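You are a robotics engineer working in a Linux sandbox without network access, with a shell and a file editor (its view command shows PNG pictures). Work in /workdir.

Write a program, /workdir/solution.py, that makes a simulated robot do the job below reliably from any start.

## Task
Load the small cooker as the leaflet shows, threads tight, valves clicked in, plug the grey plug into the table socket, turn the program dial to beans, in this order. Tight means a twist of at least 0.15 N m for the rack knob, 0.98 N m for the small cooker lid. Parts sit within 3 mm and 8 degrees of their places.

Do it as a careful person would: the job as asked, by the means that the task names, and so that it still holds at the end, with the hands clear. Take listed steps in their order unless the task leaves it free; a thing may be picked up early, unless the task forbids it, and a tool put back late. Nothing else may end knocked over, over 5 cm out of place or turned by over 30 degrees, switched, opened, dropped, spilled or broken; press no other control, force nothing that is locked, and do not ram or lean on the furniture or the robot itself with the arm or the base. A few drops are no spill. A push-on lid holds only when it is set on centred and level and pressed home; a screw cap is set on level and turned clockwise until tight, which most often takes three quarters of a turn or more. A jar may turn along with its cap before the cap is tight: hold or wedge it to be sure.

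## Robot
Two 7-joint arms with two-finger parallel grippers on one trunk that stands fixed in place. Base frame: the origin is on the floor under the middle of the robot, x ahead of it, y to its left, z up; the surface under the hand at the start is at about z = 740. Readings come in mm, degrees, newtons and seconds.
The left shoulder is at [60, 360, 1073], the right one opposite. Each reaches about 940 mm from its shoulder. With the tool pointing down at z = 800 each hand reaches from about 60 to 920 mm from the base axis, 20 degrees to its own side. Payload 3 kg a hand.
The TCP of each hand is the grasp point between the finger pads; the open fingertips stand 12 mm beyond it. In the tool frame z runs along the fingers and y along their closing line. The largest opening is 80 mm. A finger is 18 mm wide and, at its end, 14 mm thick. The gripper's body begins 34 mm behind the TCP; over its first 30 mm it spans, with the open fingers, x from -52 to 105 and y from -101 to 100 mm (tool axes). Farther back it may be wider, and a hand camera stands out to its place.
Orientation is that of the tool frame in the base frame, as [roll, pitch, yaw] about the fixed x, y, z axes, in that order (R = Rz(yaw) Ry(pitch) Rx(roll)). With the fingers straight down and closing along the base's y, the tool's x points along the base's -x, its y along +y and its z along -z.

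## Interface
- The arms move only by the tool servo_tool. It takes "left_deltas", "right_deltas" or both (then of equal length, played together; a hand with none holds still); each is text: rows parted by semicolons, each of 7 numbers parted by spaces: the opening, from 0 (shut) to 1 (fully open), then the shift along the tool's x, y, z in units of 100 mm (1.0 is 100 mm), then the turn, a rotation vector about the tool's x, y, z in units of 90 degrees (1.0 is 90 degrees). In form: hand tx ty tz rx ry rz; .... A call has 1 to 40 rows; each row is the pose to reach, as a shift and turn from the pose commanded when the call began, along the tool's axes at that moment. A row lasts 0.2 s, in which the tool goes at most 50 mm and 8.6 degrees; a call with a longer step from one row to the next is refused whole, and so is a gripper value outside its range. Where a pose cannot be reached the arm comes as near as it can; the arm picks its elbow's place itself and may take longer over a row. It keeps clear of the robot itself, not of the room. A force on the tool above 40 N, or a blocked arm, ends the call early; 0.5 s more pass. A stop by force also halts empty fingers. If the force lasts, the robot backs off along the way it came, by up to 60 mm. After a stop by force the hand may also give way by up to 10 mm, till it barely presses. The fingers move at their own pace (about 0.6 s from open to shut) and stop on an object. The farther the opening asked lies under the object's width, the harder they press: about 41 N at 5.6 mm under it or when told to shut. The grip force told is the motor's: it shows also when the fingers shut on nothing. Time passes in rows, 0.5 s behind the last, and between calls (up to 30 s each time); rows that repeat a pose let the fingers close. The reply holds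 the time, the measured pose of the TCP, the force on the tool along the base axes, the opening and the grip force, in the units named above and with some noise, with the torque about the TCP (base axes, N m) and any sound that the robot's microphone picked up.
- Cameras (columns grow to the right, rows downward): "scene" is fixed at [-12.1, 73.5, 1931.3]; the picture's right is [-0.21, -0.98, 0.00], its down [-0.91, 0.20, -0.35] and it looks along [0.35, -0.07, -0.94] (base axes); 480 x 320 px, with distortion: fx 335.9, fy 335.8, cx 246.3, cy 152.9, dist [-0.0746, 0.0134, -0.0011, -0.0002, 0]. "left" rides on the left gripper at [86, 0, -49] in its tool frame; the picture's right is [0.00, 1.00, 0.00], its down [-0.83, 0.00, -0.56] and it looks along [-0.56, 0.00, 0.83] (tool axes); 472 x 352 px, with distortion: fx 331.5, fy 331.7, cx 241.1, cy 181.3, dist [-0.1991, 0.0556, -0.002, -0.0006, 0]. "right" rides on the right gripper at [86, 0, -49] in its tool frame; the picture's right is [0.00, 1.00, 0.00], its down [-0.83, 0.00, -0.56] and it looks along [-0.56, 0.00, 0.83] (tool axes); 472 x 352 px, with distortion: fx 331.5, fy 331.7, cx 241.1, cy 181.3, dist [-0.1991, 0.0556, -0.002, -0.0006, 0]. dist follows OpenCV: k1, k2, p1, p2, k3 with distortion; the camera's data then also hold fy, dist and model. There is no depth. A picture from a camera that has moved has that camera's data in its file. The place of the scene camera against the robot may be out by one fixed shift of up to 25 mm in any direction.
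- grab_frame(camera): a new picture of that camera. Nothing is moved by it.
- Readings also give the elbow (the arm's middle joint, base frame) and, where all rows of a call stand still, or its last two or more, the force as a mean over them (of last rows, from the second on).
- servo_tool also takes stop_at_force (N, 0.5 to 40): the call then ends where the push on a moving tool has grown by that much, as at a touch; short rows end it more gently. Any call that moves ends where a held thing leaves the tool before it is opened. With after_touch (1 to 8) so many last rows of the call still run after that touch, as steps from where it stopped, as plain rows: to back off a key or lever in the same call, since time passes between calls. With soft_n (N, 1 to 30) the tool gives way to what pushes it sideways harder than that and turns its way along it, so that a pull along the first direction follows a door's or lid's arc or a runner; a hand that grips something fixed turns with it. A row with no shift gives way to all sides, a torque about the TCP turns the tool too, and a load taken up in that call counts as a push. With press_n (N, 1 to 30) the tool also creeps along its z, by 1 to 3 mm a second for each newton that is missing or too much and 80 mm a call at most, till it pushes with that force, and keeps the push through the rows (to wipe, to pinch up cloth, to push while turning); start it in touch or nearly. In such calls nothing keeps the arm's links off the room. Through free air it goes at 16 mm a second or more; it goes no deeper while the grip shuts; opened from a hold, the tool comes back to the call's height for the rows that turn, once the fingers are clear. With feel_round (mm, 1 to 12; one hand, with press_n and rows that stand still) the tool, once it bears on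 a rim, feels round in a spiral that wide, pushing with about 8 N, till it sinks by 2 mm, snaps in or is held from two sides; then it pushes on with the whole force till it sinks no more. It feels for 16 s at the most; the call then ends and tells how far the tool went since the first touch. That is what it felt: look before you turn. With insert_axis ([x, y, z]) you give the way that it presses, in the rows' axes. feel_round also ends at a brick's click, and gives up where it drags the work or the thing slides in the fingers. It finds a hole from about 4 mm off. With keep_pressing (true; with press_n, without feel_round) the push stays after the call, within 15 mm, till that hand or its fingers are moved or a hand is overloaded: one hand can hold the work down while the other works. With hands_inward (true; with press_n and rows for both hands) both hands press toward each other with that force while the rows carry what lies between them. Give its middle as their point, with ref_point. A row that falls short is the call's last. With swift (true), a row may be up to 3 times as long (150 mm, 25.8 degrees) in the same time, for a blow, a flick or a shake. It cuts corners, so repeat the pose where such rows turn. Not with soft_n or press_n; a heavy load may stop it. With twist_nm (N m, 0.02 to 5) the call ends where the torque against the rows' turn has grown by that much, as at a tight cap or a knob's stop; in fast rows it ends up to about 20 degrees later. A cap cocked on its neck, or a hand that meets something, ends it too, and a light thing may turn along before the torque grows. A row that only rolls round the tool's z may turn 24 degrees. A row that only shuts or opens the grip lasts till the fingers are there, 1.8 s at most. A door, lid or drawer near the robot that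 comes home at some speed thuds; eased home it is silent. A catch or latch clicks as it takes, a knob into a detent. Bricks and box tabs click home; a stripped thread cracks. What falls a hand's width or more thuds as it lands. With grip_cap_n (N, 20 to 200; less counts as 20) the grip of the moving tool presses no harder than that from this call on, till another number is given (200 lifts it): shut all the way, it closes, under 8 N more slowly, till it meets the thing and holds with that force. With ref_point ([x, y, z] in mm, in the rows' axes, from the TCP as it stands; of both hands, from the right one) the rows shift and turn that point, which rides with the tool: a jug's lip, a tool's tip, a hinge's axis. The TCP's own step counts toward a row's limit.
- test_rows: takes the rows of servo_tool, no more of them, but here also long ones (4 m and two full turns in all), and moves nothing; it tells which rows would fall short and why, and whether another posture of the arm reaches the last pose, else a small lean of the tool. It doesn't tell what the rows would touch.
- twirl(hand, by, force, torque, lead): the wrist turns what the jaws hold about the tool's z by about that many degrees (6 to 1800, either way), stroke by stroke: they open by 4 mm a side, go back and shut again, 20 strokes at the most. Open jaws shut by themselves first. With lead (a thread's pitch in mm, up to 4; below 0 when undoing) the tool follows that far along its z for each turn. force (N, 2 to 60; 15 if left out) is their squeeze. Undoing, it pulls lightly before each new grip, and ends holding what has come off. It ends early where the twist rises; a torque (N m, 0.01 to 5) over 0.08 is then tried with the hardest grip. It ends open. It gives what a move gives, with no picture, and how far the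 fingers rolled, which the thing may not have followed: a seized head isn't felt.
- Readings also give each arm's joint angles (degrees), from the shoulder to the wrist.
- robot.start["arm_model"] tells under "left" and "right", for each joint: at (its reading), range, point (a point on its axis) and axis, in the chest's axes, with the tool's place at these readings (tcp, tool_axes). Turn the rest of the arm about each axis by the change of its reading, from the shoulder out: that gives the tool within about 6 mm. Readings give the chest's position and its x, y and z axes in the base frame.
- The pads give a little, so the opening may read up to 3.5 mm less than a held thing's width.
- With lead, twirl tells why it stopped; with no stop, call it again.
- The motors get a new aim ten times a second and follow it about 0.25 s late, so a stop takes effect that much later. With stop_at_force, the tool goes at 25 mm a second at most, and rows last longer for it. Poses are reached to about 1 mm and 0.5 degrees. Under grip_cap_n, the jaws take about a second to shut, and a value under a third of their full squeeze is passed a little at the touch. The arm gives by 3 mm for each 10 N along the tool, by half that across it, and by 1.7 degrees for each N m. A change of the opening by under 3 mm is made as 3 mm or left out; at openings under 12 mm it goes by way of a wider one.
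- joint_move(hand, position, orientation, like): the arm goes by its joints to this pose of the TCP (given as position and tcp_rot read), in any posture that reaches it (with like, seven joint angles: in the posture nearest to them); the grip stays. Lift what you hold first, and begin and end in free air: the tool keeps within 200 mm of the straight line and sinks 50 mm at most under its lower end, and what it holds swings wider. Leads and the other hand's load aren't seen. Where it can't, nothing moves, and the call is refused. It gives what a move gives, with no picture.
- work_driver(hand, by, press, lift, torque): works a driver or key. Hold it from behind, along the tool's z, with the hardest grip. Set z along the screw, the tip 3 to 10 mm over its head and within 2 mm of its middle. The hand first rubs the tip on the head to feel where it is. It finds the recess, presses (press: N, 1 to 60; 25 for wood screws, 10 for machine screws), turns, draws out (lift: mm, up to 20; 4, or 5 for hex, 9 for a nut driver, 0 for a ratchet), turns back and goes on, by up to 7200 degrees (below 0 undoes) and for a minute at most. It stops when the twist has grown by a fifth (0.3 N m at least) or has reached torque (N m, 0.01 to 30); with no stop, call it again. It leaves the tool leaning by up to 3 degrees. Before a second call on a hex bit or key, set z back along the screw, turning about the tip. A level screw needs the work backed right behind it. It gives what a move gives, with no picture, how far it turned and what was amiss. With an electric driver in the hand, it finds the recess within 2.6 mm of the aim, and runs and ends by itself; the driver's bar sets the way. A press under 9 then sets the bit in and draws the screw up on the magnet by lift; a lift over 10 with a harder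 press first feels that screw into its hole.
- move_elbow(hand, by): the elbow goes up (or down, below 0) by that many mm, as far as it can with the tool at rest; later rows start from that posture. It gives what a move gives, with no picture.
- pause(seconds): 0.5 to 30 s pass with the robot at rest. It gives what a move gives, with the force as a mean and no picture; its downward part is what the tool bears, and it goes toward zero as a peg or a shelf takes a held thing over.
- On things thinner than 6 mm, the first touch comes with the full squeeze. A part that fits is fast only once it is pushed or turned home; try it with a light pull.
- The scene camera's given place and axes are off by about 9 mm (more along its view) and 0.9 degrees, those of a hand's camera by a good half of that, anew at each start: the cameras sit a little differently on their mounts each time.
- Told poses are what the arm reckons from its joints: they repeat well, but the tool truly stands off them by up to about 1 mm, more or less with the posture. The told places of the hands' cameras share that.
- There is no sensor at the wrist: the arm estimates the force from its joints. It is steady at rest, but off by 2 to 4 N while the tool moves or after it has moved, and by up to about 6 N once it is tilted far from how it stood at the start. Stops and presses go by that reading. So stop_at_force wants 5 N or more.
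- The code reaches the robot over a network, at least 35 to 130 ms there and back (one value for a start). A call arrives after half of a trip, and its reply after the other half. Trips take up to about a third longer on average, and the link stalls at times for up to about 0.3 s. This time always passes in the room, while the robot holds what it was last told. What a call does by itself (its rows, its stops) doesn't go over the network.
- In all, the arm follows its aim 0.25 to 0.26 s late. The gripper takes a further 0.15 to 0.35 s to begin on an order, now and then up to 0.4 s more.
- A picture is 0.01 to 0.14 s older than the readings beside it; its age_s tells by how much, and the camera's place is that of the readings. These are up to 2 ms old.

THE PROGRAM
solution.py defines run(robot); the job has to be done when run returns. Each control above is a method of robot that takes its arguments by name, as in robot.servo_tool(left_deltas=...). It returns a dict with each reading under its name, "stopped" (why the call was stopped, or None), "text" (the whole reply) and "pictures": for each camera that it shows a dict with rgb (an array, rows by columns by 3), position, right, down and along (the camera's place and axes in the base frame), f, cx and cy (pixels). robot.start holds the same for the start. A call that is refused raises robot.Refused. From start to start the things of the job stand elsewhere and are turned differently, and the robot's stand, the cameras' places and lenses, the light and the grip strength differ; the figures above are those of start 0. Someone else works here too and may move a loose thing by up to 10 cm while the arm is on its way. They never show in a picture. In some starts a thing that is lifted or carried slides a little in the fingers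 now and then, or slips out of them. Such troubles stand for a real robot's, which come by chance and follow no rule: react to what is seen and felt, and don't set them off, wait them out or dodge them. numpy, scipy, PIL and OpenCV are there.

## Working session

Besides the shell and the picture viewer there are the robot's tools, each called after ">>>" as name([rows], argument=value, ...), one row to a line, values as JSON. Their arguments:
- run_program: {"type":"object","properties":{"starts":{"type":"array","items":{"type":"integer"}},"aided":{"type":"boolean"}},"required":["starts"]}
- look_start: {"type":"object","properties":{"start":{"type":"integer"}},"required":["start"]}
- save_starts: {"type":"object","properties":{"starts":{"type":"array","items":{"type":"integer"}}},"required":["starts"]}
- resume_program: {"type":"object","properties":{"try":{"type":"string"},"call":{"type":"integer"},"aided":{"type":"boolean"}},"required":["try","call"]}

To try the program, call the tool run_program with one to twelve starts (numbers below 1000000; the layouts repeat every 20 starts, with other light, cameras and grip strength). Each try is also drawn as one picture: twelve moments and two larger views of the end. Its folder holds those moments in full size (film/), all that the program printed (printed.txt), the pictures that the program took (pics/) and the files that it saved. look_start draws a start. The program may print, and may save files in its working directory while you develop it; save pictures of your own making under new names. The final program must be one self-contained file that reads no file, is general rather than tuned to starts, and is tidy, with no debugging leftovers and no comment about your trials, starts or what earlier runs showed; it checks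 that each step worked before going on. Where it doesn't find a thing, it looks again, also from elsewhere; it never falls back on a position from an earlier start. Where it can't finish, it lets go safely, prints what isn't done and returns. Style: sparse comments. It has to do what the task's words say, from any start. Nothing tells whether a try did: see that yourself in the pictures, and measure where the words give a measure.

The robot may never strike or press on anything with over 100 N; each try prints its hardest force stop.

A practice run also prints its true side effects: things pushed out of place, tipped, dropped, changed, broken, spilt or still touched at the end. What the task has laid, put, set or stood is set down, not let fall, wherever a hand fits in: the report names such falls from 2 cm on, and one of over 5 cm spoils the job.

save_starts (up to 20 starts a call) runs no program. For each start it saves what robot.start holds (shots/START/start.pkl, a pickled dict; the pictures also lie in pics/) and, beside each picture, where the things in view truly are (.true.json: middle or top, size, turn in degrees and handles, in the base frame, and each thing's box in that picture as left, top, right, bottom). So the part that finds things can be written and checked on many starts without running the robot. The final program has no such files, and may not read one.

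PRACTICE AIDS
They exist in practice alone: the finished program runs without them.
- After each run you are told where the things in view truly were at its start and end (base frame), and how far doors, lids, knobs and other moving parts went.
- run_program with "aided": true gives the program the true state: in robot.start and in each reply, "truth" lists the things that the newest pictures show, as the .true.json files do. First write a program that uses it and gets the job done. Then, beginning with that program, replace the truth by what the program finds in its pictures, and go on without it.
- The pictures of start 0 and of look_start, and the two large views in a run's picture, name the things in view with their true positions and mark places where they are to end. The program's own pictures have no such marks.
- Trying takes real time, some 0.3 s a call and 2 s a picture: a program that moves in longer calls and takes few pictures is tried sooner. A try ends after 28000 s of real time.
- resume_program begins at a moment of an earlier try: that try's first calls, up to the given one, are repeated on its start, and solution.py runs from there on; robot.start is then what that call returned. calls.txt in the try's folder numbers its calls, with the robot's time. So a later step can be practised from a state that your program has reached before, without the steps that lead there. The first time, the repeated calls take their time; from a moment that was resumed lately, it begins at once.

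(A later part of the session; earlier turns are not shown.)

```bash
cd /workdir; cat dev/build.sh; dev/build.sh; cp solution.py tmp/final_046.py; wc -l solution.py; python -m pyflakes solution.py 2>/dev/null | head; awk 'length>120' solution.py | head; grep -n "print(" solution.py; grep -n "open(\|pickle\|truth" solution.py | head
```

```text
#!/bin/bash
cd /workdir; cat src/[a-z]_*.py "$@" > solution.py; python -m py_compile solution.py && wc -l solution.py
2230 solution.py
2230 solution.py
2120:        print('The spoon leans a little in its holder.')
2202:                print('Trying again, as %s.' % failure)
2221:            print('Stopped, as %s. Not done: %s.' % (failure, ', '.join(undone)))
2226:                print('While clearing the hands:', failure)
```

>>> run_program(starts=[1241,1242,1243,1244,1245,1246,1247,1248,1249,1250])

```text
start 1241: the program ran to its end; ended at 1034 s after 466 calls; force stops 0; side effects: none; picture: runs/046_start1241/film.png
truly, at the start (base frame, mm): small inner pot middle [620.0, 240.0, 810.0], turned -93.0 degrees; pan rack middle [376.0, 206.0, 796.0], turned -96.0 degrees; bean pan middle [642.0, 493.0, 761.0], turned 139.0 degrees; rice pan middle [372.0, 478.0, 761.0], turned 114.0 degrees; drip cup middle [351.0, 31.0, 761.0], turned -80.0 degrees; rice spoon middle [470.0, -537.0, 747.0], turned -58.0 degrees; rack knob middle [278.0, 325.0, 751.0], turned 29.0 degrees; small cooker lid middle [401.0, -304.0, 786.0], turned -1.0 degrees; steam valve middle [383.0, -38.0, 752.0], turned -153.0 degrees; grey plug middle [635.0, -444.0, 752.0], turned -90.0 degrees; table socket middle [742.0, -444.0, 787.0], turned -90.0 degrees; program dial middle [413.0, -24.0, 827.0], turned to 0.0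 degrees (shut 0.0, open 210.0); small cooker middle [538.0, -26.0, 832.0], turned -90.0 degrees; small cooker cord middle [627.0, -274.0, 748.0]; leaflet middle [828.0, -24.0, 1033.0], turned -90.0 degrees; pin block middle [320.0, -59.0, 748.0], turned -90.0 degrees
truly, at the end (base frame, mm): rice spoon middle [477.0, 92.0, 910.0], turned 28.0 degrees; small cooker lid middle [540.0, -24.0, 972.0], turned -90.0 degrees; steam valve middle [596.0, -60.0, 986.0], turned -169.0 degrees; grey plug middle [720.0, -444.0, 787.0], turned -90.0 degrees; table socket middle [742.0, -444.0, 787.0], turned -90.0 degrees; program dial middle [413.0, -24.0, 827.0], turned to 210.0 degrees (shut 0.0, open 210.0); small cooker middle [538.0, -26.0, 832.0], turned -90.0 degrees; pin block middle [320.0, -59.0, 748.0], turned -90.0 degrees
truly, parts that move: program dial turns from 0 (shut) to 210 (open) degrees: 0 at the start, 0 to 210 on the way, 210 at the end
Trying again, as the steam valve does not go in.

start 1242: the program ran to its end; ended at 907 s after 406 calls; force stops 0; side effects: none; picture: runs/046_start1242/film.png
truly, at the start (base frame, mm): small inner pot middle [680.0, 189.0, 810.0], turned -93.0 degrees; pan rack middle [451.0, 198.0, 796.0], turned -180.0 degrees; bean pan middle [759.0, 440.0, 761.0], turned -57.0 degrees; rice pan middle [403.0, 422.0, 761.0], turned -149.0 degrees; drip cup middle [421.0, 45.0, 761.0], turned 62.0 degrees; rice spoon middle [562.0, -590.0, 747.0], turned -96.0 degrees; rack knob middle [320.0, 111.0, 751.0], turned 96.0 degrees; small cooker lid middle [431.0, -405.0, 786.0], turned -95.0 degrees; steam valve middle [325.0, -225.0, 752.0], turned -107.0 degrees; float valve middle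 [413.0, -251.0, 747.0], turned 145.0 degrees; grey plug middle [685.0, -494.0, 752.0], turned -90.0 degrees; table socket middle [792.0, -494.0, 787.0], turned -90.0 degrees; program dial middle [463.0, -74.0, 827.0], turned to 0.0 degrees (shut 0.0, open 210.0); small cooker middle [588.0, -76.0, 832.0], turned -90.0 degrees; pin block middle [370.0, -109.0, 748.0], turned -90.0 degrees; leaflet middle [878.0, -74.0, 1033.0], turned -90.0 degrees
truly, at the end (base frame, mm): rice spoon middle [527.0, 42.0, 910.0], turned 28.0 degrees; small cooker lid middle [590.0, -74.0, 972.0], turned -90.0 degrees; steam valve middle [646.0, -110.0, 986.0], turned -106.0 degrees; grey plug middle [770.0, -494.0, 787.0], turned -90.0 degrees; table socket middle [792.0, -494.0, 787.0], turned -90.0 degrees; program dial middle [463.0, -74.0, 827.0], turned to 210.0 degrees (shut 0.0, open 210.0); small cooker middle [588.0, -76.0, 832.0], turned -90.0 degrees; pin block middle [370.0, -109.0, 748.0], turned -90.0 degrees
truly, parts that move: program dial turns from 0 (shut) to 210 (open) degrees: 0 at the start, 0 to 210 on the way, 210 at the end
Trying again, as the bean pan slipped in the hand.

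start 1243: the program ran to its end; ended at 1116 s after 530 calls; force stops 0; side effects: none; picture: runs/046_start1243/film.png
truly, at the start (base frame, mm): small inner pot middle [569.0, 177.0, 810.0], turned -92.0 degrees; pan rack middle [345.0, 138.0, 796.0], turned 83.0 degrees; bean pan middle [644.0, 431.0, 761.0], turned 59.0 degrees; rice pan middle [339.0, 321.0, 761.0], turned 88.0 degrees; drip cup middle [332.0, -34.0, 761.0], turned 170.0 degrees; rice spoon middle [325.0, -646.0, 747.0], turned -96.0 degrees; rack knob middle [213.0, -151.0, 751.0], turned 106.0 degrees; small cooker lid middle [345.0, -439.0, 786.0], turned -54.0 degrees; steam valve middle [338.0, -178.0, 752.0], turned -167.0 degrees; float valve middle [267.0, -98.0, 747.0], turned -123.0 degrees; grey plug middle [585.0, -544.0, 752.0], turned -90.0 degrees; table socket middle [692.0, -544.0, 787.0], turned -90.0 degrees; program dial middle [363.0, -124.0, 827.0], turned to 0.0 degrees (shut 0.0, open 210.0); small cooker cord middle [577.0, -374.0, 748.0]; small cooker middle [488.0, -126.0, 832.0], turned -90.0 degrees; leaflet middle [778.0, -124.0, 1033.0], turned -90.0 degrees
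truly, at the end (base frame, mm): rice spoon middle [428.0, -7.0, 910.0], turned 29.0 degrees; small cooker lid middle [490.0, -124.0, 972.0], turned -90.0 degrees; steam valve middle [546.0, -160.0, 986.0], turned 116.0 degrees; grey plug middle [670.0, -544.0, 787.0], turned -90.0 degrees; table socket middle [692.0, -544.0, 787.0], turned -90.0 degrees; program dial middle [363.0, -124.0, 827.0], turned to 210.0 degrees (shut 0.0, open 210.0); small cooker middle [488.0, -126.0, 832.0], turned -90.0 degrees
truly, parts that move: program dial turns from 0 (shut) to 210 (open) degrees: 0 at the start, 0 to 210 on the way, 210 at the end
Trying again, as the lid slipped in the hand.
Trying again, as the lid slipped in the hand.
Trying again, as the spoon does not go in.

start 1244: the program ran to its end; ended at 904 s after 402 calls; force stops 0; side effects: none; picture: runs/046_start1244/film.png
truly, at the start (base frame, mm): small inner pot middle [611.0, 245.0, 810.0], turned -87.0 degrees; bean pan middle [562.0, 472.0, 761.0], turned -15.0 degrees; rice pan middle [353.0, 493.0, 761.0], turned 98.0 degrees; drip cup middle [329.0, -145.0, 761.0], turned 175.0 degrees; rice spoon middle [487.0, -541.0, 747.0], turned -65.0 degrees; rack knob middle [469.0, 239.0, 751.0], turned -168.0 degrees; small cooker lid middle [390.0, -313.0, 786.0], turned -176.0 degrees; steam valve middle [377.0, -13.0, 752.0], turned -16.0 degrees; grey plug middle [635.0, -444.0, 752.0], turned -90.0 degrees; table socket middle [742.0, -444.0, 787.0], turned -90.0 degrees; program dial middle [413.0, -24.0, 827.0], turned to 0.0 degrees (shut 0.0, open 210.0); small cooker middle [538.0, -26.0, 832.0], turned -90.0 degrees; small cooker cord middle [627.0, -274.0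, 748.0]; leaflet middle [828.0, -24.0, 1033.0], turned -90.0 degrees; pin block middle [320.0, -59.0, 748.0], turned -90.0 degrees
truly, at the end (base frame, mm): rice spoon middle [478.0, 94.0, 910.0], turned 28.0 degrees; small cooker lid middle [540.0, -24.0, 972.0], turned -90.0 degrees; steam valve middle [596.0, -60.0, 986.0], turned 108.0 degrees; grey plug middle [720.0, -444.0, 787.0], turned -90.0 degrees; table socket middle [742.0, -444.0, 787.0], turned -90.0 degrees; program dial middle [413.0, -24.0, 827.0], turned to 210.0 degrees (shut 0.0, open 210.0); small cooker middle [538.0, -26.0, 832.0], turned -90.0 degrees
truly, parts that move: program dial turns from 0 (shut) to 210 (open) degrees: 0 at the start, 0 to 210 on the way, 210 at the end

start 1245: the program ran to its end; ended at 930 s after 412 calls; force stops 0; side effects: none; picture: runs/046_start1245/film.png
truly, at the start (base frame, mm): small inner pot middle [752.0, 249.0, 810.0], turned -88.0 degrees; pan rack middle [537.0, 251.0, 796.0], turned -6.0 degrees; bean pan middle [681.0, 486.0, 761.0], turned 138.0 degrees; rice pan middle [409.0, 499.0, 761.0], turned -52.0 degrees; drip cup middle [382.0, 110.0, 761.0], turned 23.0 degrees; rice spoon middle [569.0, -526.0, 747.0], turned -82.0 degrees; rack knob middle [459.0, 124.0, 751.0], turned 70.0 degrees; small cooker lid middle [492.0, -335.0, 786.0], turned -79.0 degrees; steam valve middle [474.0, 44.0, 752.0], turned -30.0 degrees; float valve middle [383.0, -121.0, 747.0], turned -112.0 degrees; grey plug middle [735.0, -444.0, 752.0], turned -90.0 degrees; table socket middle [842.0, -444.0, 787.0], turned -90.0 degrees; program dial middle [513.0, -24.0, 827.0], turned to 0.0 degrees (shut 0.0, open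 210.0); small cooker middle [638.0, -26.0, 832.0], turned -90.0 degrees; small cooker cord middle [727.0, -274.0, 748.0]; pin block middle [420.0, -59.0, 748.0], turned -90.0 degrees
truly, at the end (base frame, mm): drip cup middle [702.0, -141.0, 876.0], turned -152.0 degrees; small cooker lid middle [640.0, -24.0, 972.0], turned -89.0 degrees; steam valve middle [696.0, -59.0, 986.0], turned 82.0 degrees; grey plug middle [820.0, -444.0, 787.0], turned -90.0 degrees; table socket middle [842.0, -444.0, 787.0], turned -90.0 degrees; program dial middle [513.0, -24.0, 827.0], turned to 210.0 degrees (shut 0.0, open 210.0); small cooker middle [638.0, -26.0, 832.0], turned -90.0 degrees; pin block middle [420.0, -59.0, 748.0], turned -90.0 degrees
truly, parts that move: program dial turns from 0 (shut) to 210 (open) degrees: 0 at the start, 0 to 210 on the way, 210 at the end
Trying again, as the bean pan slipped in the hand.

start 1246: the program ran to its end; ended at 1023 s after 472 calls; force stops 0; side effects: none; picture: runs/046_start1246/film.png
truly, at the start (base frame, mm): small inner pot middle [603.0, 246.0, 810.0], turned -90.0 degrees; pan rack middle [377.0, 213.0, 796.0], turned -4.0 degrees; bean pan middle [582.0, 456.0, 761.0], turned 175.0 degrees; rice pan middle [372.0, 460.0, 761.0], turned -108.0 degrees; drip cup middle [379.0, -167.0, 761.0], turned 123.0 degrees; rice spoon middle [476.0, -558.0, 747.0], turned -103.0 degrees; rack knob middle [360.0, 23.0, 751.0], turned 33.0 degrees; small cooker lid middle [391.0, -345.0, 786.0], turned 91.0 degrees; steam valve middle [299.0, 101.0, 752.0], turned 109.0 degrees; grey plug middle [635.0, -444.0, 752.0], turned -90.0 degrees; table socket middle [742.0, -444.0, 787.0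], turned -90.0 degrees; program dial middle [413.0, -24.0, 827.0], turned to 0.0 degrees (shut 0.0, open 210.0); small cooker cord middle [626.0, -274.0, 748.0]; leaflet middle [828.0, -24.0, 1033.0], turned -90.0 degrees; small cooker middle [538.0, -26.0, 832.0], turned -90.0 degrees
truly, at the end (base frame, mm): drip cup middle [603.0, -141.0, 876.0], turned -152.0 degrees; rice spoon middle [478.0, 94.0, 910.0], turned 28.0 degrees; small cooker lid middle [540.0, -24.0, 972.0], turned -89.0 degrees; steam valve middle [596.0, -59.0, 986.0], turned 108.0 degrees; grey plug middle [720.0, -444.0, 787.0], turned -90.0 degrees; table socket middle [742.0, -444.0, 787.0], turned -90.0 degrees; program dial middle [413.0, -24.0, 827.0], turned to 210.0 degrees (shut 0.0, open 210.0); small cooker middle [538.0, -26.0, 832.0], turned -90.0 degrees; pin block middle [320.0, -59.0, 748.0], turned -90.0 degrees
truly, parts that move: program dial turns from 0 (shut) to 210 (open) degrees: 0 at the start, 0 to 210 on the way, 210 at the end

start 1247: the program ran to its end; ended at 1015 s after 454 calls; force stops 0; side effects: none; picture: runs/046_start1247/film.png
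truly, at the start (base frame, mm): small inner pot middle [698.0, 251.0, 810.0], turned -94.0 degrees; pan rack middle [493.0, 270.0, 796.0], turned -81.0 degrees; bean pan middle [625.0, 499.0, 761.0], turned -16.0 degrees; rice pan middle [427.0, 470.0, 761.0], turned -90.0 degrees; drip cup middle [428.0, -15.0, 761.0], turned 1.0 degrees; rice spoon middle [448.0, -548.0, 747.0], turned -79.0 degrees; rack knob middle [363.0, 114.0, 751.0], turned -123.0 degrees; small cooker lid middle [445.0, -339.0, 786.0], turned -54.0 degrees; steam valve middle [317.0, 35.0, 752.0], turned 22.0 degrees; grey plug middle [685.0, -444.0, 752.0], turned -90.0 degrees; table socket middle [792.0, -444.0, 787.0], turned -90.0 degrees; program dial middle [463.0, -24.0, 827.0], turned to 0.0 degrees (shut 0.0, open 210.0); small cooker cord middle [676.0, -274.0, 748.0]; small cooker middle [588.0, -26.0, 832.0], turned -90.0 degrees; leaflet middle [878.0, -24.0, 1033.0], turned -90.0 degrees; pin block middle [370.0, -59.0, 748.0], turned -90.0 degrees
truly, at the end (base frame, mm): drip cup middle [652.0, -142.0, 876.0], turned 28.0 degrees; rice spoon middle [527.0, 93.0, 910.0], turned 28.0 degrees; small cooker lid middle [590.0, -24.0, 972.0], turned -90.0 degrees; steam valve middle [646.0, -60.0, 986.0], turned 35.0 degrees; grey plug middle [770.0, -444.0, 787.0], turned -90.0 degrees; table socket middle [792.0, -444.0, 787.0], turned -90.0 degrees; program dial middle [463.0, -24.0, 827.0], turned to 210.0 degrees (shut 0.0, open 210.0); small cooker middle [588.0, -26.0, 832.0], turned -90.0 degrees; pin block middle [370.0, -59.0, 748.0], turned -90.0 degrees
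truly, parts that move: program dial turns from 0 (shut) to 210 (open) degrees: 0 at the start, 0 to 210 on the way, 210 at the end
Trying again, as the lid slipped in the hand.
Trying again, as the spoon does not go in.

start 1248: the program ran to its end; ended at 980 s after 416 calls; force stops 0; side effects: none; picture: runs/046_start1248/film.png
truly, at the start (base frame, mm): small inner pot middle [562.0, 262.0, 810.0], turned -103.0 degrees; pan rack middle [319.0, 231.0, 796.0], turned 44.0 degrees; bean pan middle [668.0, 526.0, 761.0], turned -170.0 degrees; rice pan middle [282.0, 495.0, 761.0], turned 46.0 degrees; drip cup middle [311.0, -144.0, 761.0], turned -166.0 degrees; rice spoon middle [369.0, -559.0, 747.0], turned -105.0 degrees; rack knob middle [328.0, -71.0, 751.0], turned -46.0 degrees; small cooker lid middle [345.0, -339.0, 786.0], turned -54.0 degrees; steam valve middle [244.0, 22.0, 752.0], turned -157.0 degrees; grey plug middle [585.0, -444.0, 752.0], turned -90.0 degrees; table socket middle [692.0, -444.0, 787.0], turned -90.0 degrees; program dial middle [363.0, -24.0, 827.0], turned to 0.0 degrees (shut 0.0, open 210.0); small cooker middle [488.0, -26.0, 832.0], turned -90.0 degrees; leaflet middle [778.0, -24.0, 1033.0], turned -90.0 degrees; small cooker cord middle [577.0, -274.0, 748.0]; pin block middle [270.0, -59.0, 748.0], turned -90.0 degrees
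truly, at the end (base frame, mm): drip cup middle [552.0, -141.0, 876.0], turned -152.0 degrees; rice spoon middle [426.0, 94.0, 910.0], turned 28.0 degrees; small cooker lid middle [490.0, -24.0, 972.0], turned -90.0 degrees; steam valve middle [546.0, -60.0, 986.0], turned -147.0 degrees; grey plug middle [670.0, -444.0, 787.0], turned -90.0 degrees; table socket middle [692.0, -444.0, 787.0], turned -90.0 degrees; program dial middle [363.0, -24.0, 827.0], turned to 210.0 degrees (shut 0.0, open 210.0); small cooker middle [488.0, -26.0, 832.0], turned -90.0 degrees; pin block middle [270.0, -59.0, 748.0], turned -90.0 degrees
truly, parts that move: program dial turns from 0 (shut) to 210 (open) degrees: 0 at the start, 0 to 210 on the way, 210 at the end

start 1249: the program ran to its end; ended at 1134 s after 518 calls; force stops 0; side effects: none; picture: runs/046_start1249/film.png
truly, at the start (base frame, mm): small inner pot middle [576.0, 211.0, 810.0], turned 0.0 degrees; pan rack middle [299.0, 191.0, 796.0], turned 1.0 degrees; bean pan middle [718.0, 423.0, 761.0], turned 86.0 degrees; rice pan middle [328.0, 419.0, 761.0], turned 46.0 degrees; drip cup middle [266.0, 79.0, 761.0], turned -57.0 degrees; rice spoon middle [335.0, -598.0, 747.0], turned -91.0 degrees; rack knob middle [324.0, 71.0, 751.0], turned -78.0 degrees; small cooker lid middle [345.0, -389.0, 786.0], turned -54.0 degrees; steam valve middle [334.0, -87.0, 752.0], turned 53.0 degrees; grey plug middle [585.0, -494.0, 752.0], turned -90.0 degrees; table socket middle [691.0, -494.0, 787.0], turned -90.0 degrees; program dial middle [363.0, -74.0, 827.0], turned to 0.0 degrees (shut 0.0, open 210.0); small cooker cord middle [576.0, -324.0, 748.0]; leaflet middle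 [778.0, -74.0, 1033.0], turned -90.0 degrees; small cooker middle [488.0, -76.0, 832.0], turned -90.0 degrees
truly, at the end (base frame, mm): drip cup middle [552.0, -192.0, 876.0], turned 27.0 degrees; rice spoon middle [428.0, 45.0, 910.0], turned 28.0 degrees; small cooker lid middle [490.0, -74.0, 972.0], turned -90.0 degrees; steam valve middle [546.0, -110.0, 986.0], turned -79.0 degrees; grey plug middle [670.0, -494.0, 787.0], turned -90.0 degrees; table socket middle [691.0, -494.0, 787.0], turned -90.0 degrees; program dial middle [363.0, -74.0, 827.0], turned to 210.0 degrees (shut 0.0, open 210.0); small cooker middle [488.0, -76.0, 832.0], turned -90.0 degrees
truly, parts that move: program dial turns from 0 (shut) to 210 (open) degrees: 0 at the start, 0 to 210 on the way, 210 at the end
Trying again, as the rack slipped in the hand.
Trying again, as the rice pan slipped in the hand.
Trying again, as the spoon slipped in the hand.

start 1250: the program ran to its end; ended at 987 s after 446 calls; force stops 0; side effects: none; picture: runs/046_start1250/film.png
truly, at the start (base frame, mm): small inner pot middle [701.0, 231.0, 810.0], turned -89.0 degrees; pan rack middle [395.0, 171.0, 796.0], turned -106.0 degrees; bean pan middle [656.0, 464.0, 761.0], turned -124.0 degrees; rice pan middle [420.0, 387.0, 761.0], turned -4.0 degrees; drip cup middle [421.0, -60.0, 761.0], turned 172.0 degrees; rice spoon middle [478.0, -604.0, 747.0], turned -86.0 degrees; rack knob middle [407.0, -204.0, 751.0], turned 127.0 degrees; small cooker lid middle [447.0, -385.0, 786.0], turned 6.0 degrees; steam valve middle [418.0, 3.0, 752.0], turned 47.0 degrees; float valve middle [510.0, 139.0, 747.0], turned -178.0 degrees; grey plug middle [685.0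, -494.0, 752.0], turned -90.0 degrees; table socket middle [792.0, -494.0, 787.0], turned -90.0 degrees; program dial middle [463.0, -74.0, 827.0], turned to 0.0 degrees (shut 0.0, open 210.0); leaflet middle [878.0, -74.0, 1033.0], turned -90.0 degrees; small cooker middle [588.0, -76.0, 832.0], turned -90.0 degrees; small cooker cord middle [676.0, -324.0, 748.0]
truly, at the end (base frame, mm): rice spoon middle [526.0, 44.0, 910.0], turned 28.0 degrees; small cooker lid middle [590.0, -74.0, 972.0], turned -90.0 degrees; steam valve middle [646.0, -110.0, 986.0], turned -100.0 degrees; grey plug middle [770.0, -494.0, 787.0], turned -90.0 degrees; table socket middle [792.0, -494.0, 787.0], turned -90.0 degrees; program dial middle [463.0, -74.0, 827.0], turned to 210.0 degrees (shut 0.0, open 210.0); small cooker middle [588.0, -76.0, 832.0], turned -90.0 degrees; pin block middle [370.0, -109.0, 748.0], turned -90.0 degrees
truly, parts that move: program dial turns from 0 (shut) to 210 (open) degrees: 0 at the start, 0 to 210 on the way, 210 at the end
Trying again, as the rack slipped in the hand.
```

```bash
cd /workdir; cmp solution.py tmp/final_046.py && echo same; cat dev/ends.py; ls runs/046_start1241; for s in 1241 1242 1243 1244 1245 1246 1247 1248 1249 1250; do echo "== $s"; cat runs/046_start$s/printed.txt; done
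```

```text
same
import sys, glob, json, cv2, numpy as np, re
T=np.array
def rows(run):
    P=[]
    for f in sorted(glob.glob(run+'/pics/*_[lr]*.png'),key=lambda f:int(f.split('/')[-1].split('_')[0])):
        j=json.load(open(f[:-4]+'.json')); P.append((f,T(j['position']),T(j['along'])))
    return P
def hit(p,z): return p[1]+p[2]*(z-p[1][2])/p[2][2]
L=[]
for run in sys.argv[1:]:
    P=rows(run)
    top=[p for p in P if p[2][2]<-.995 and abs(p[1][2]-1215)<12]
    C=top[-1][1]
    i=max(k for k,p in enumerate(P) if p is top[-1])
    def last(target,dmax,n=-1):
        c=[p for p in P[i+1:] if np.linalg.norm(np.cross(target-p[1],p[2]))<dmax and np.linalg.norm(target-p[1])<330]
        return c[n] if c else P[-1]
    pick=[top[-1], last(T([C[0]+56,C[1]+41,984]),45), last(T([C[0]+63,C[1]-117,876]),45), last(T([C[0]-63,C[1]+118,910]),12), P[-1]]
    ims=[]
    for p in pick:
        im=cv2.imread(p[0])[::-1,::-1]; im=cv2.resize((255*(im/255.)**.75).astype(np.uint8),(354,264),interpolation=cv2.INTER_AREA)
        cv2.putText(im,run[-4:]+' '+p[0].split('/')[-1][:-4],(3,12),0,.45,(0,255,255),1); ims.append(im)
    L.append(np.hstack(ims))
cv2.imwrite('/workdir/tmp/m.png',np.vstack(L))
calls.txt
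film
film.png
pics
printed.txt
solution.py
== 1241
Trying again, as the steam valve does not go in.
== 1242
Trying again, as the bean pan slipped in the hand.
== 1243
Trying again, as the lid slipped in the hand.
Trying again, as the lid slipped in the hand.
Trying again, as the spoon does not go in.
== 1244
== 1245
Trying again, as the bean pan slipped in the hand.
== 1246
== 1247
Trying again, as the lid slipped in the hand.
Trying again, as the spoon does not go in.
== 1248
== 1249
Trying again, as the rack slipped in the hand.
Trying again, as the rice pan slipped in the hand.
Trying again, as the spoon slipped in the hand.
== 1250
Trying again, as the rack slipped in the hand.
```

View /workdir/runs/046_start1241/film.png

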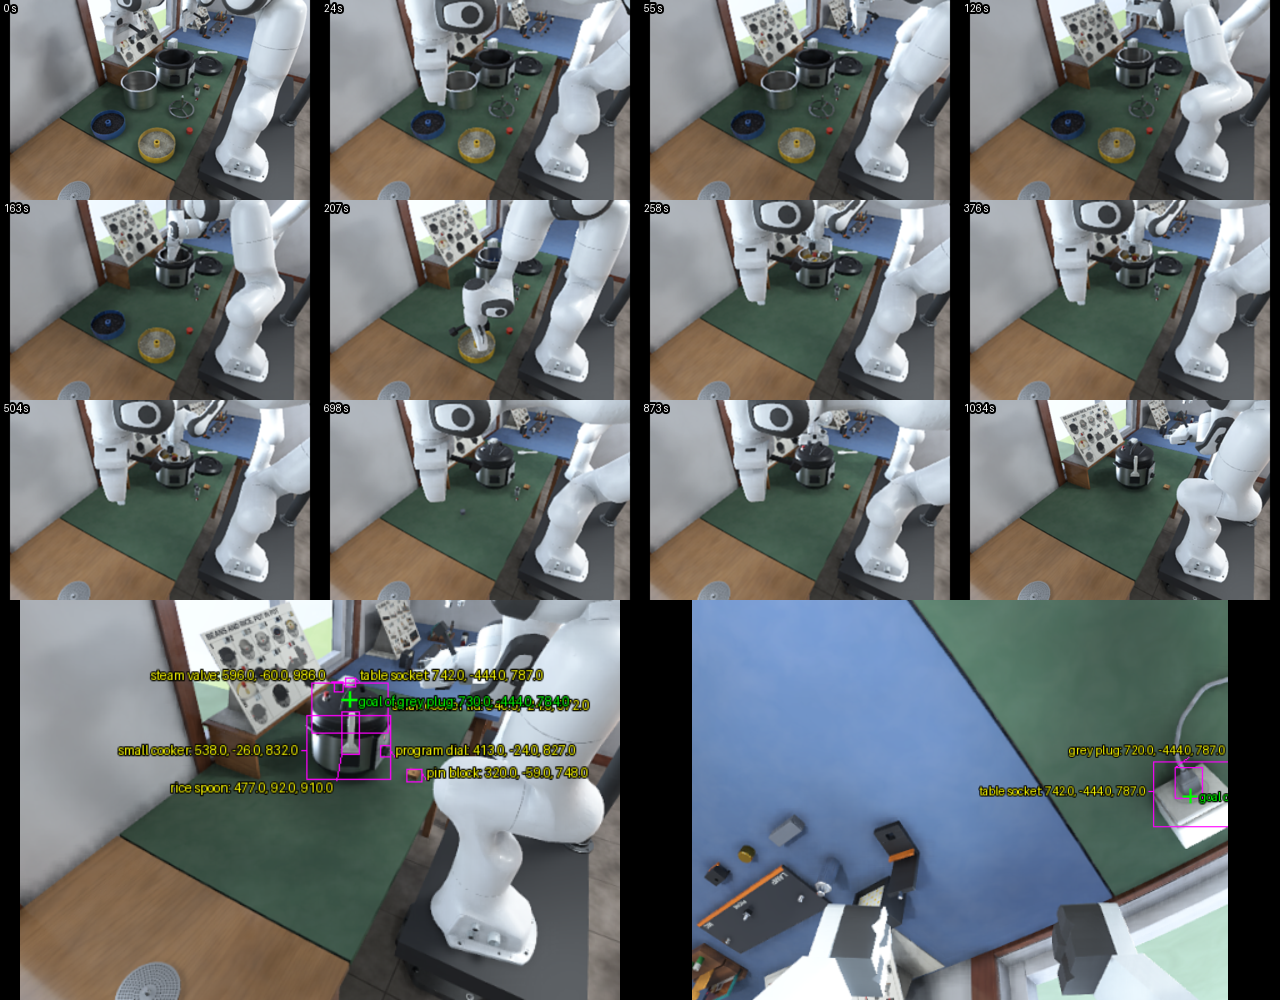

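```bash
cd /workdir; export OMP_NUM_THREADS=1; python dev/ends.py runs/046_start124{1,2,3,4,5}; cp tmp/m.png tmp/m_a.png; python dev/ends.py runs/046_start124{6,7,8,9} runs/046_start1250; cp tmp/m.png tmp/m_b.png
```

```text
(no output)
```

View /workdir/tmp/m_a.png

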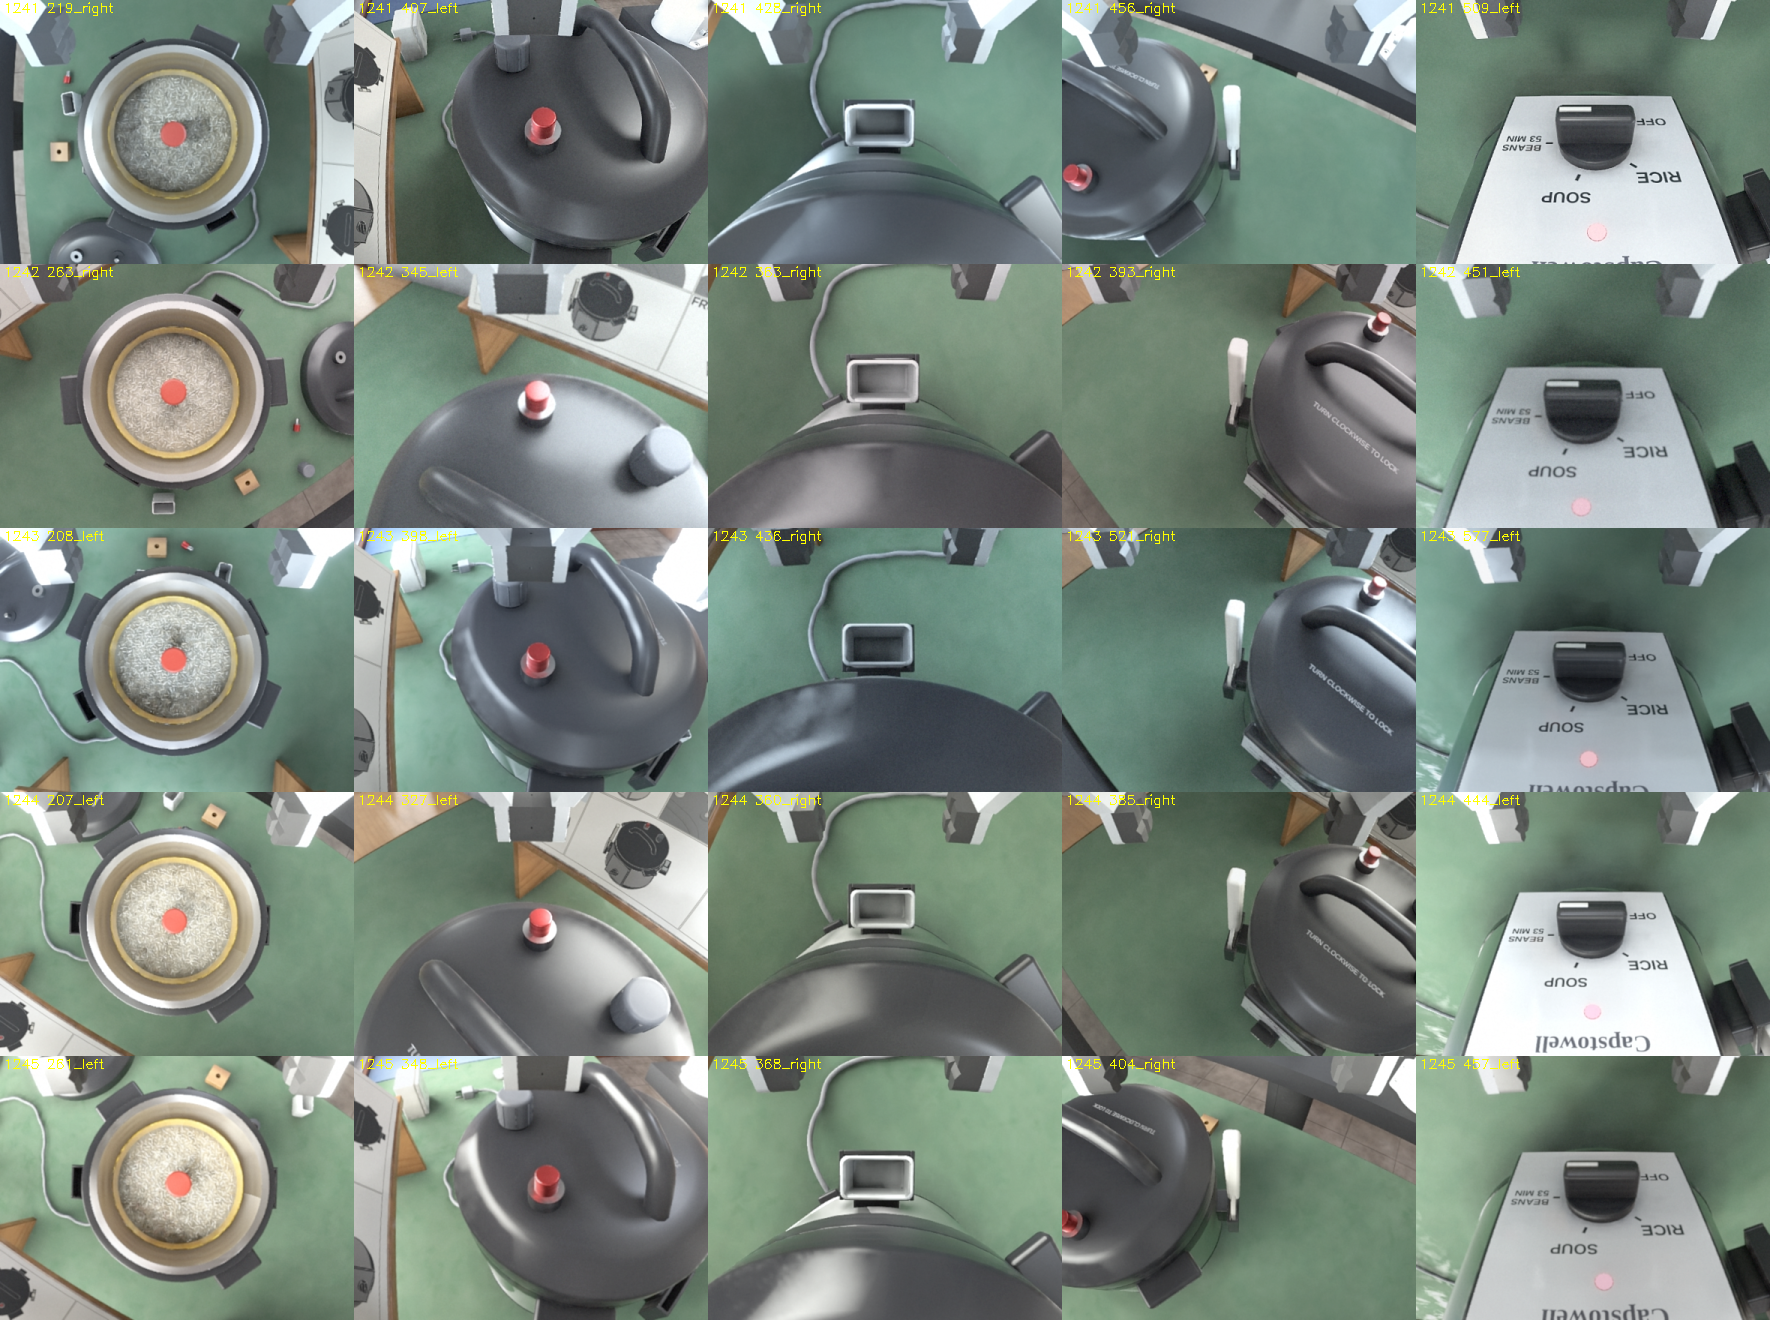

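View /workdir/tmp/m_b.png

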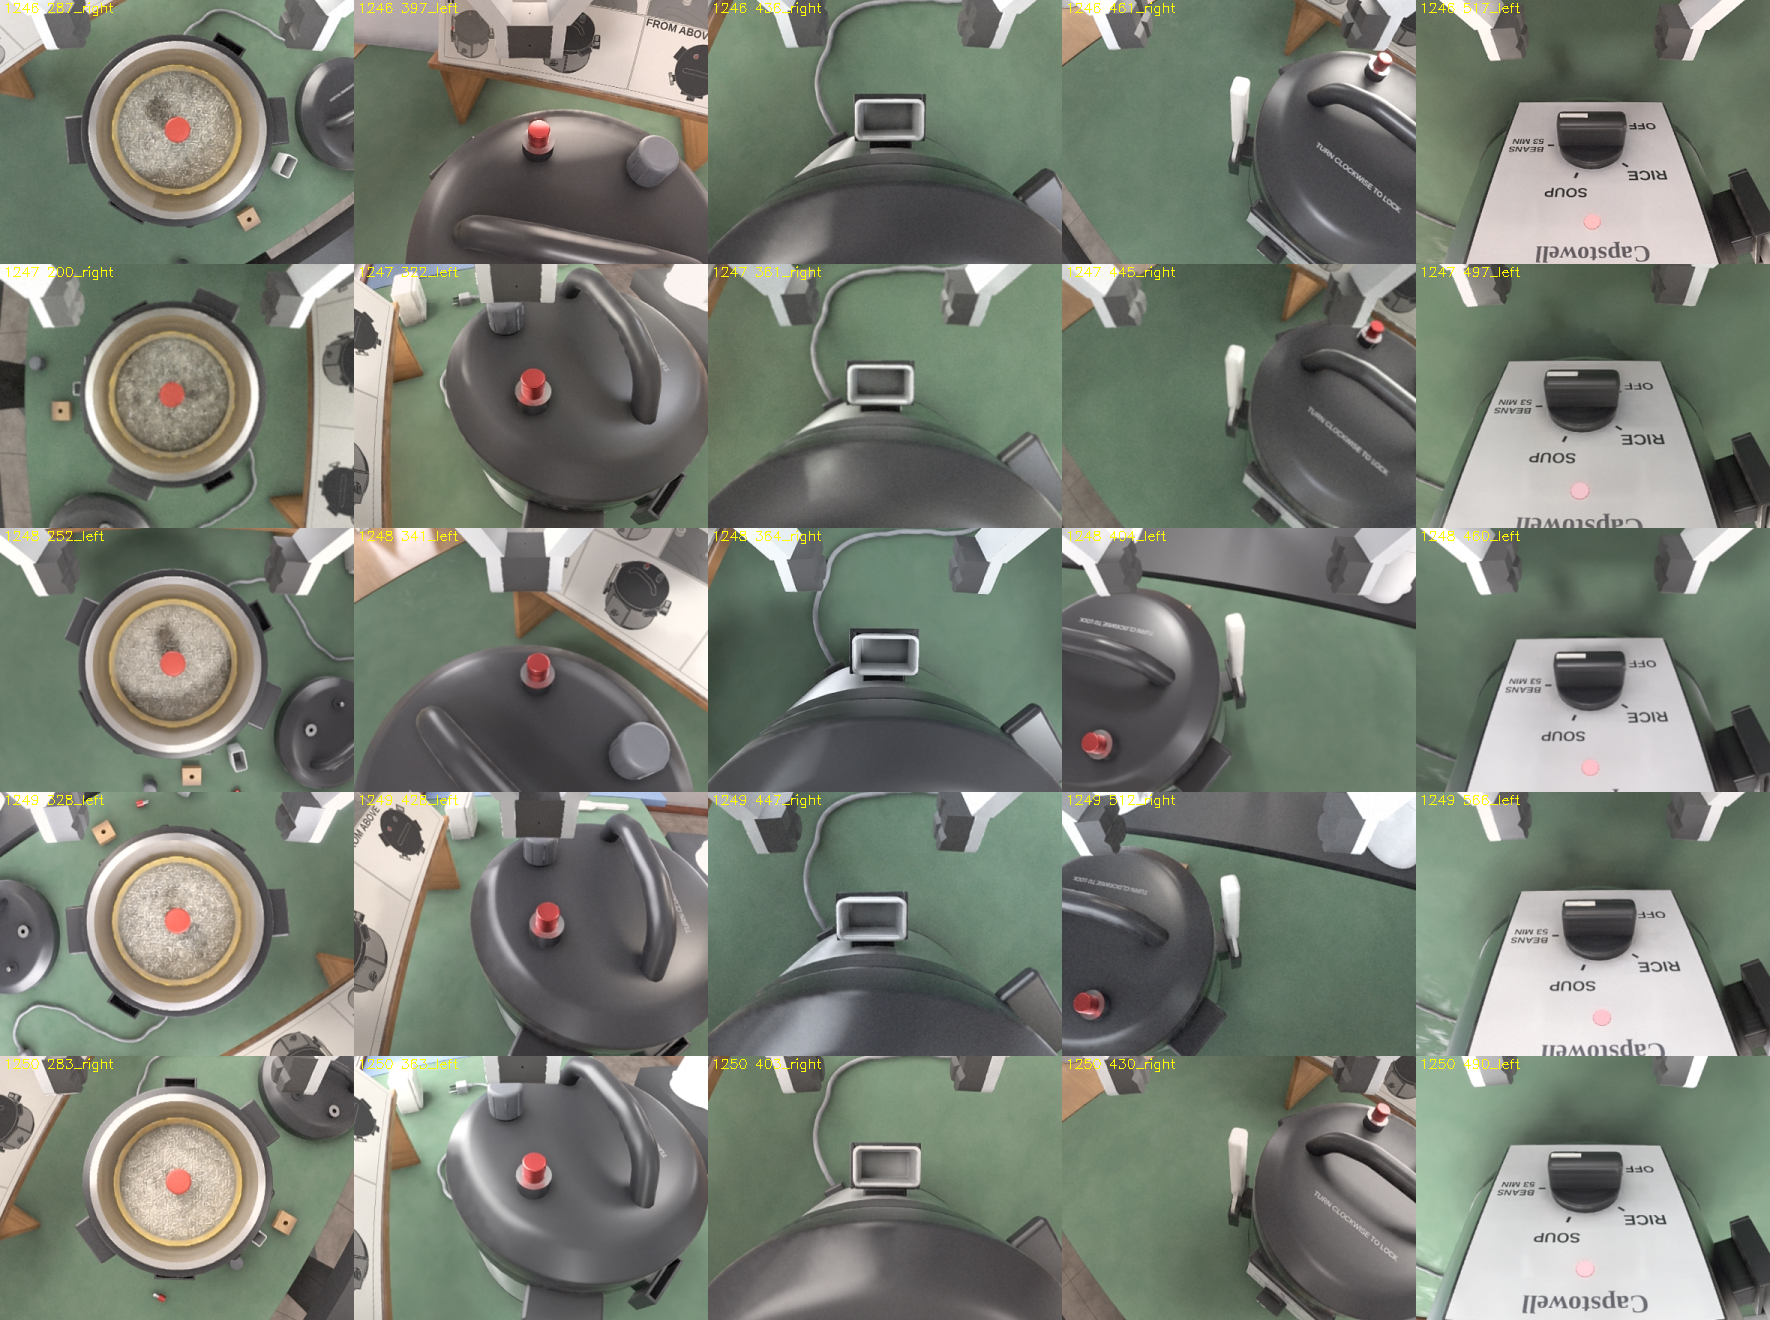

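```bash
cd /workdir; grep -n "twirl\|twist_nm" runs/046_start1241/calls.txt | cut -c1-260 | head -30; grep -n "def tighten_knob" -A42 solution.py; grep -n "def .*lid" solution.py
```

```text
148:148 312.0 s twirl
150:150 343.9 s twirl
152:152 375.9 s twirl
154:154 407.5 s twirl
156:156 438.9 s twirl
158:158 478.7 s twirl
1961:    def tighten_knob(self, arm, home):
1962-        """Tells whether the knob came tight, and only after the whole length of the thread."""
1963-        start = arm.pose[2, 3]
1964-        for turns in range(1, 12):
1965-            reply = self.link.call('twirl', hand=arm.side, by=360, force=20, torque=.25, lead=1)
1966-            arm.opening = arm.gap
1967-            if 'twist' in (reply['stopped'] or ''):
1968-                return turns >= 5
1969-            arm.line(upright_at(self.middle() + UP * max(start - turns, home[2, 3]), arm.pose), 2)
1970-        return False
1971-
1972-    def unscrew_knob(self, arm):
1973-        """Even a knob that was only set on may have caught the thread, and would take the rack along."""
1974-        for _ in range(4):
1975-            self.link.call('twirl', hand=arm.side, by=-1800, force=20, lead=-1)
1976-            if arm.gap < arm.width + 4:
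1977-                arm.opening = 0
1978-                return
1979-        self.let_go(arm)
1980-
1981-    def centre_stack(self):
1982-        """Loading may have shifted the pot in the cooker and the rack in the pot."""
1983-        arm = self.nearest_arm()
1984-        if not self.sight.gauge(arm, 'knob'):
1985-            return
1986-        self.centre_pot(arm)
1987-        self.centre_rack(arm)
1988-        pot, knob, cooker = (self.world[name][:2, 3] for name in ('pot', 'knob', 'cooker'))
1989-        if max(norm(pot - cooker), norm(knob - cooker), norm(knob - pot)) > 2.8:
1990-            raise Failed('the pot and the rack are not in the middle')
1991-
1992-    def centre_rack(self, arm):
1993-        """Lifts the rack a little by its knob and sets it in the middle, if it stands aside."""
1994-        tools = [S @ GRIPS['knob'][0].tool for S in ROUND]
1995-        grip = self.easiest(arm, 'knob', [self.seat('knob') @ tool for tool in tools], 45)
1996-        aim = self.middle()
1997-        for moves in range(4):
1998-            knob = place_of(self.world['knob']) * vec(1, 1, 0)
1999-            off = knob - self.middle()
2000-            grip, arm.opening = put_at(grip, knob + UP * grip[2, 3]), 45
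2001-            if norm(off) < 1.5 or not arm.travel(raised(grip, 40), [grip]):
2002-                return
2003-            aim = aim - off * .5 * (moves > 0)
229:def hidden(solids, points, eye):
2015:    def lock_lid(self):
```

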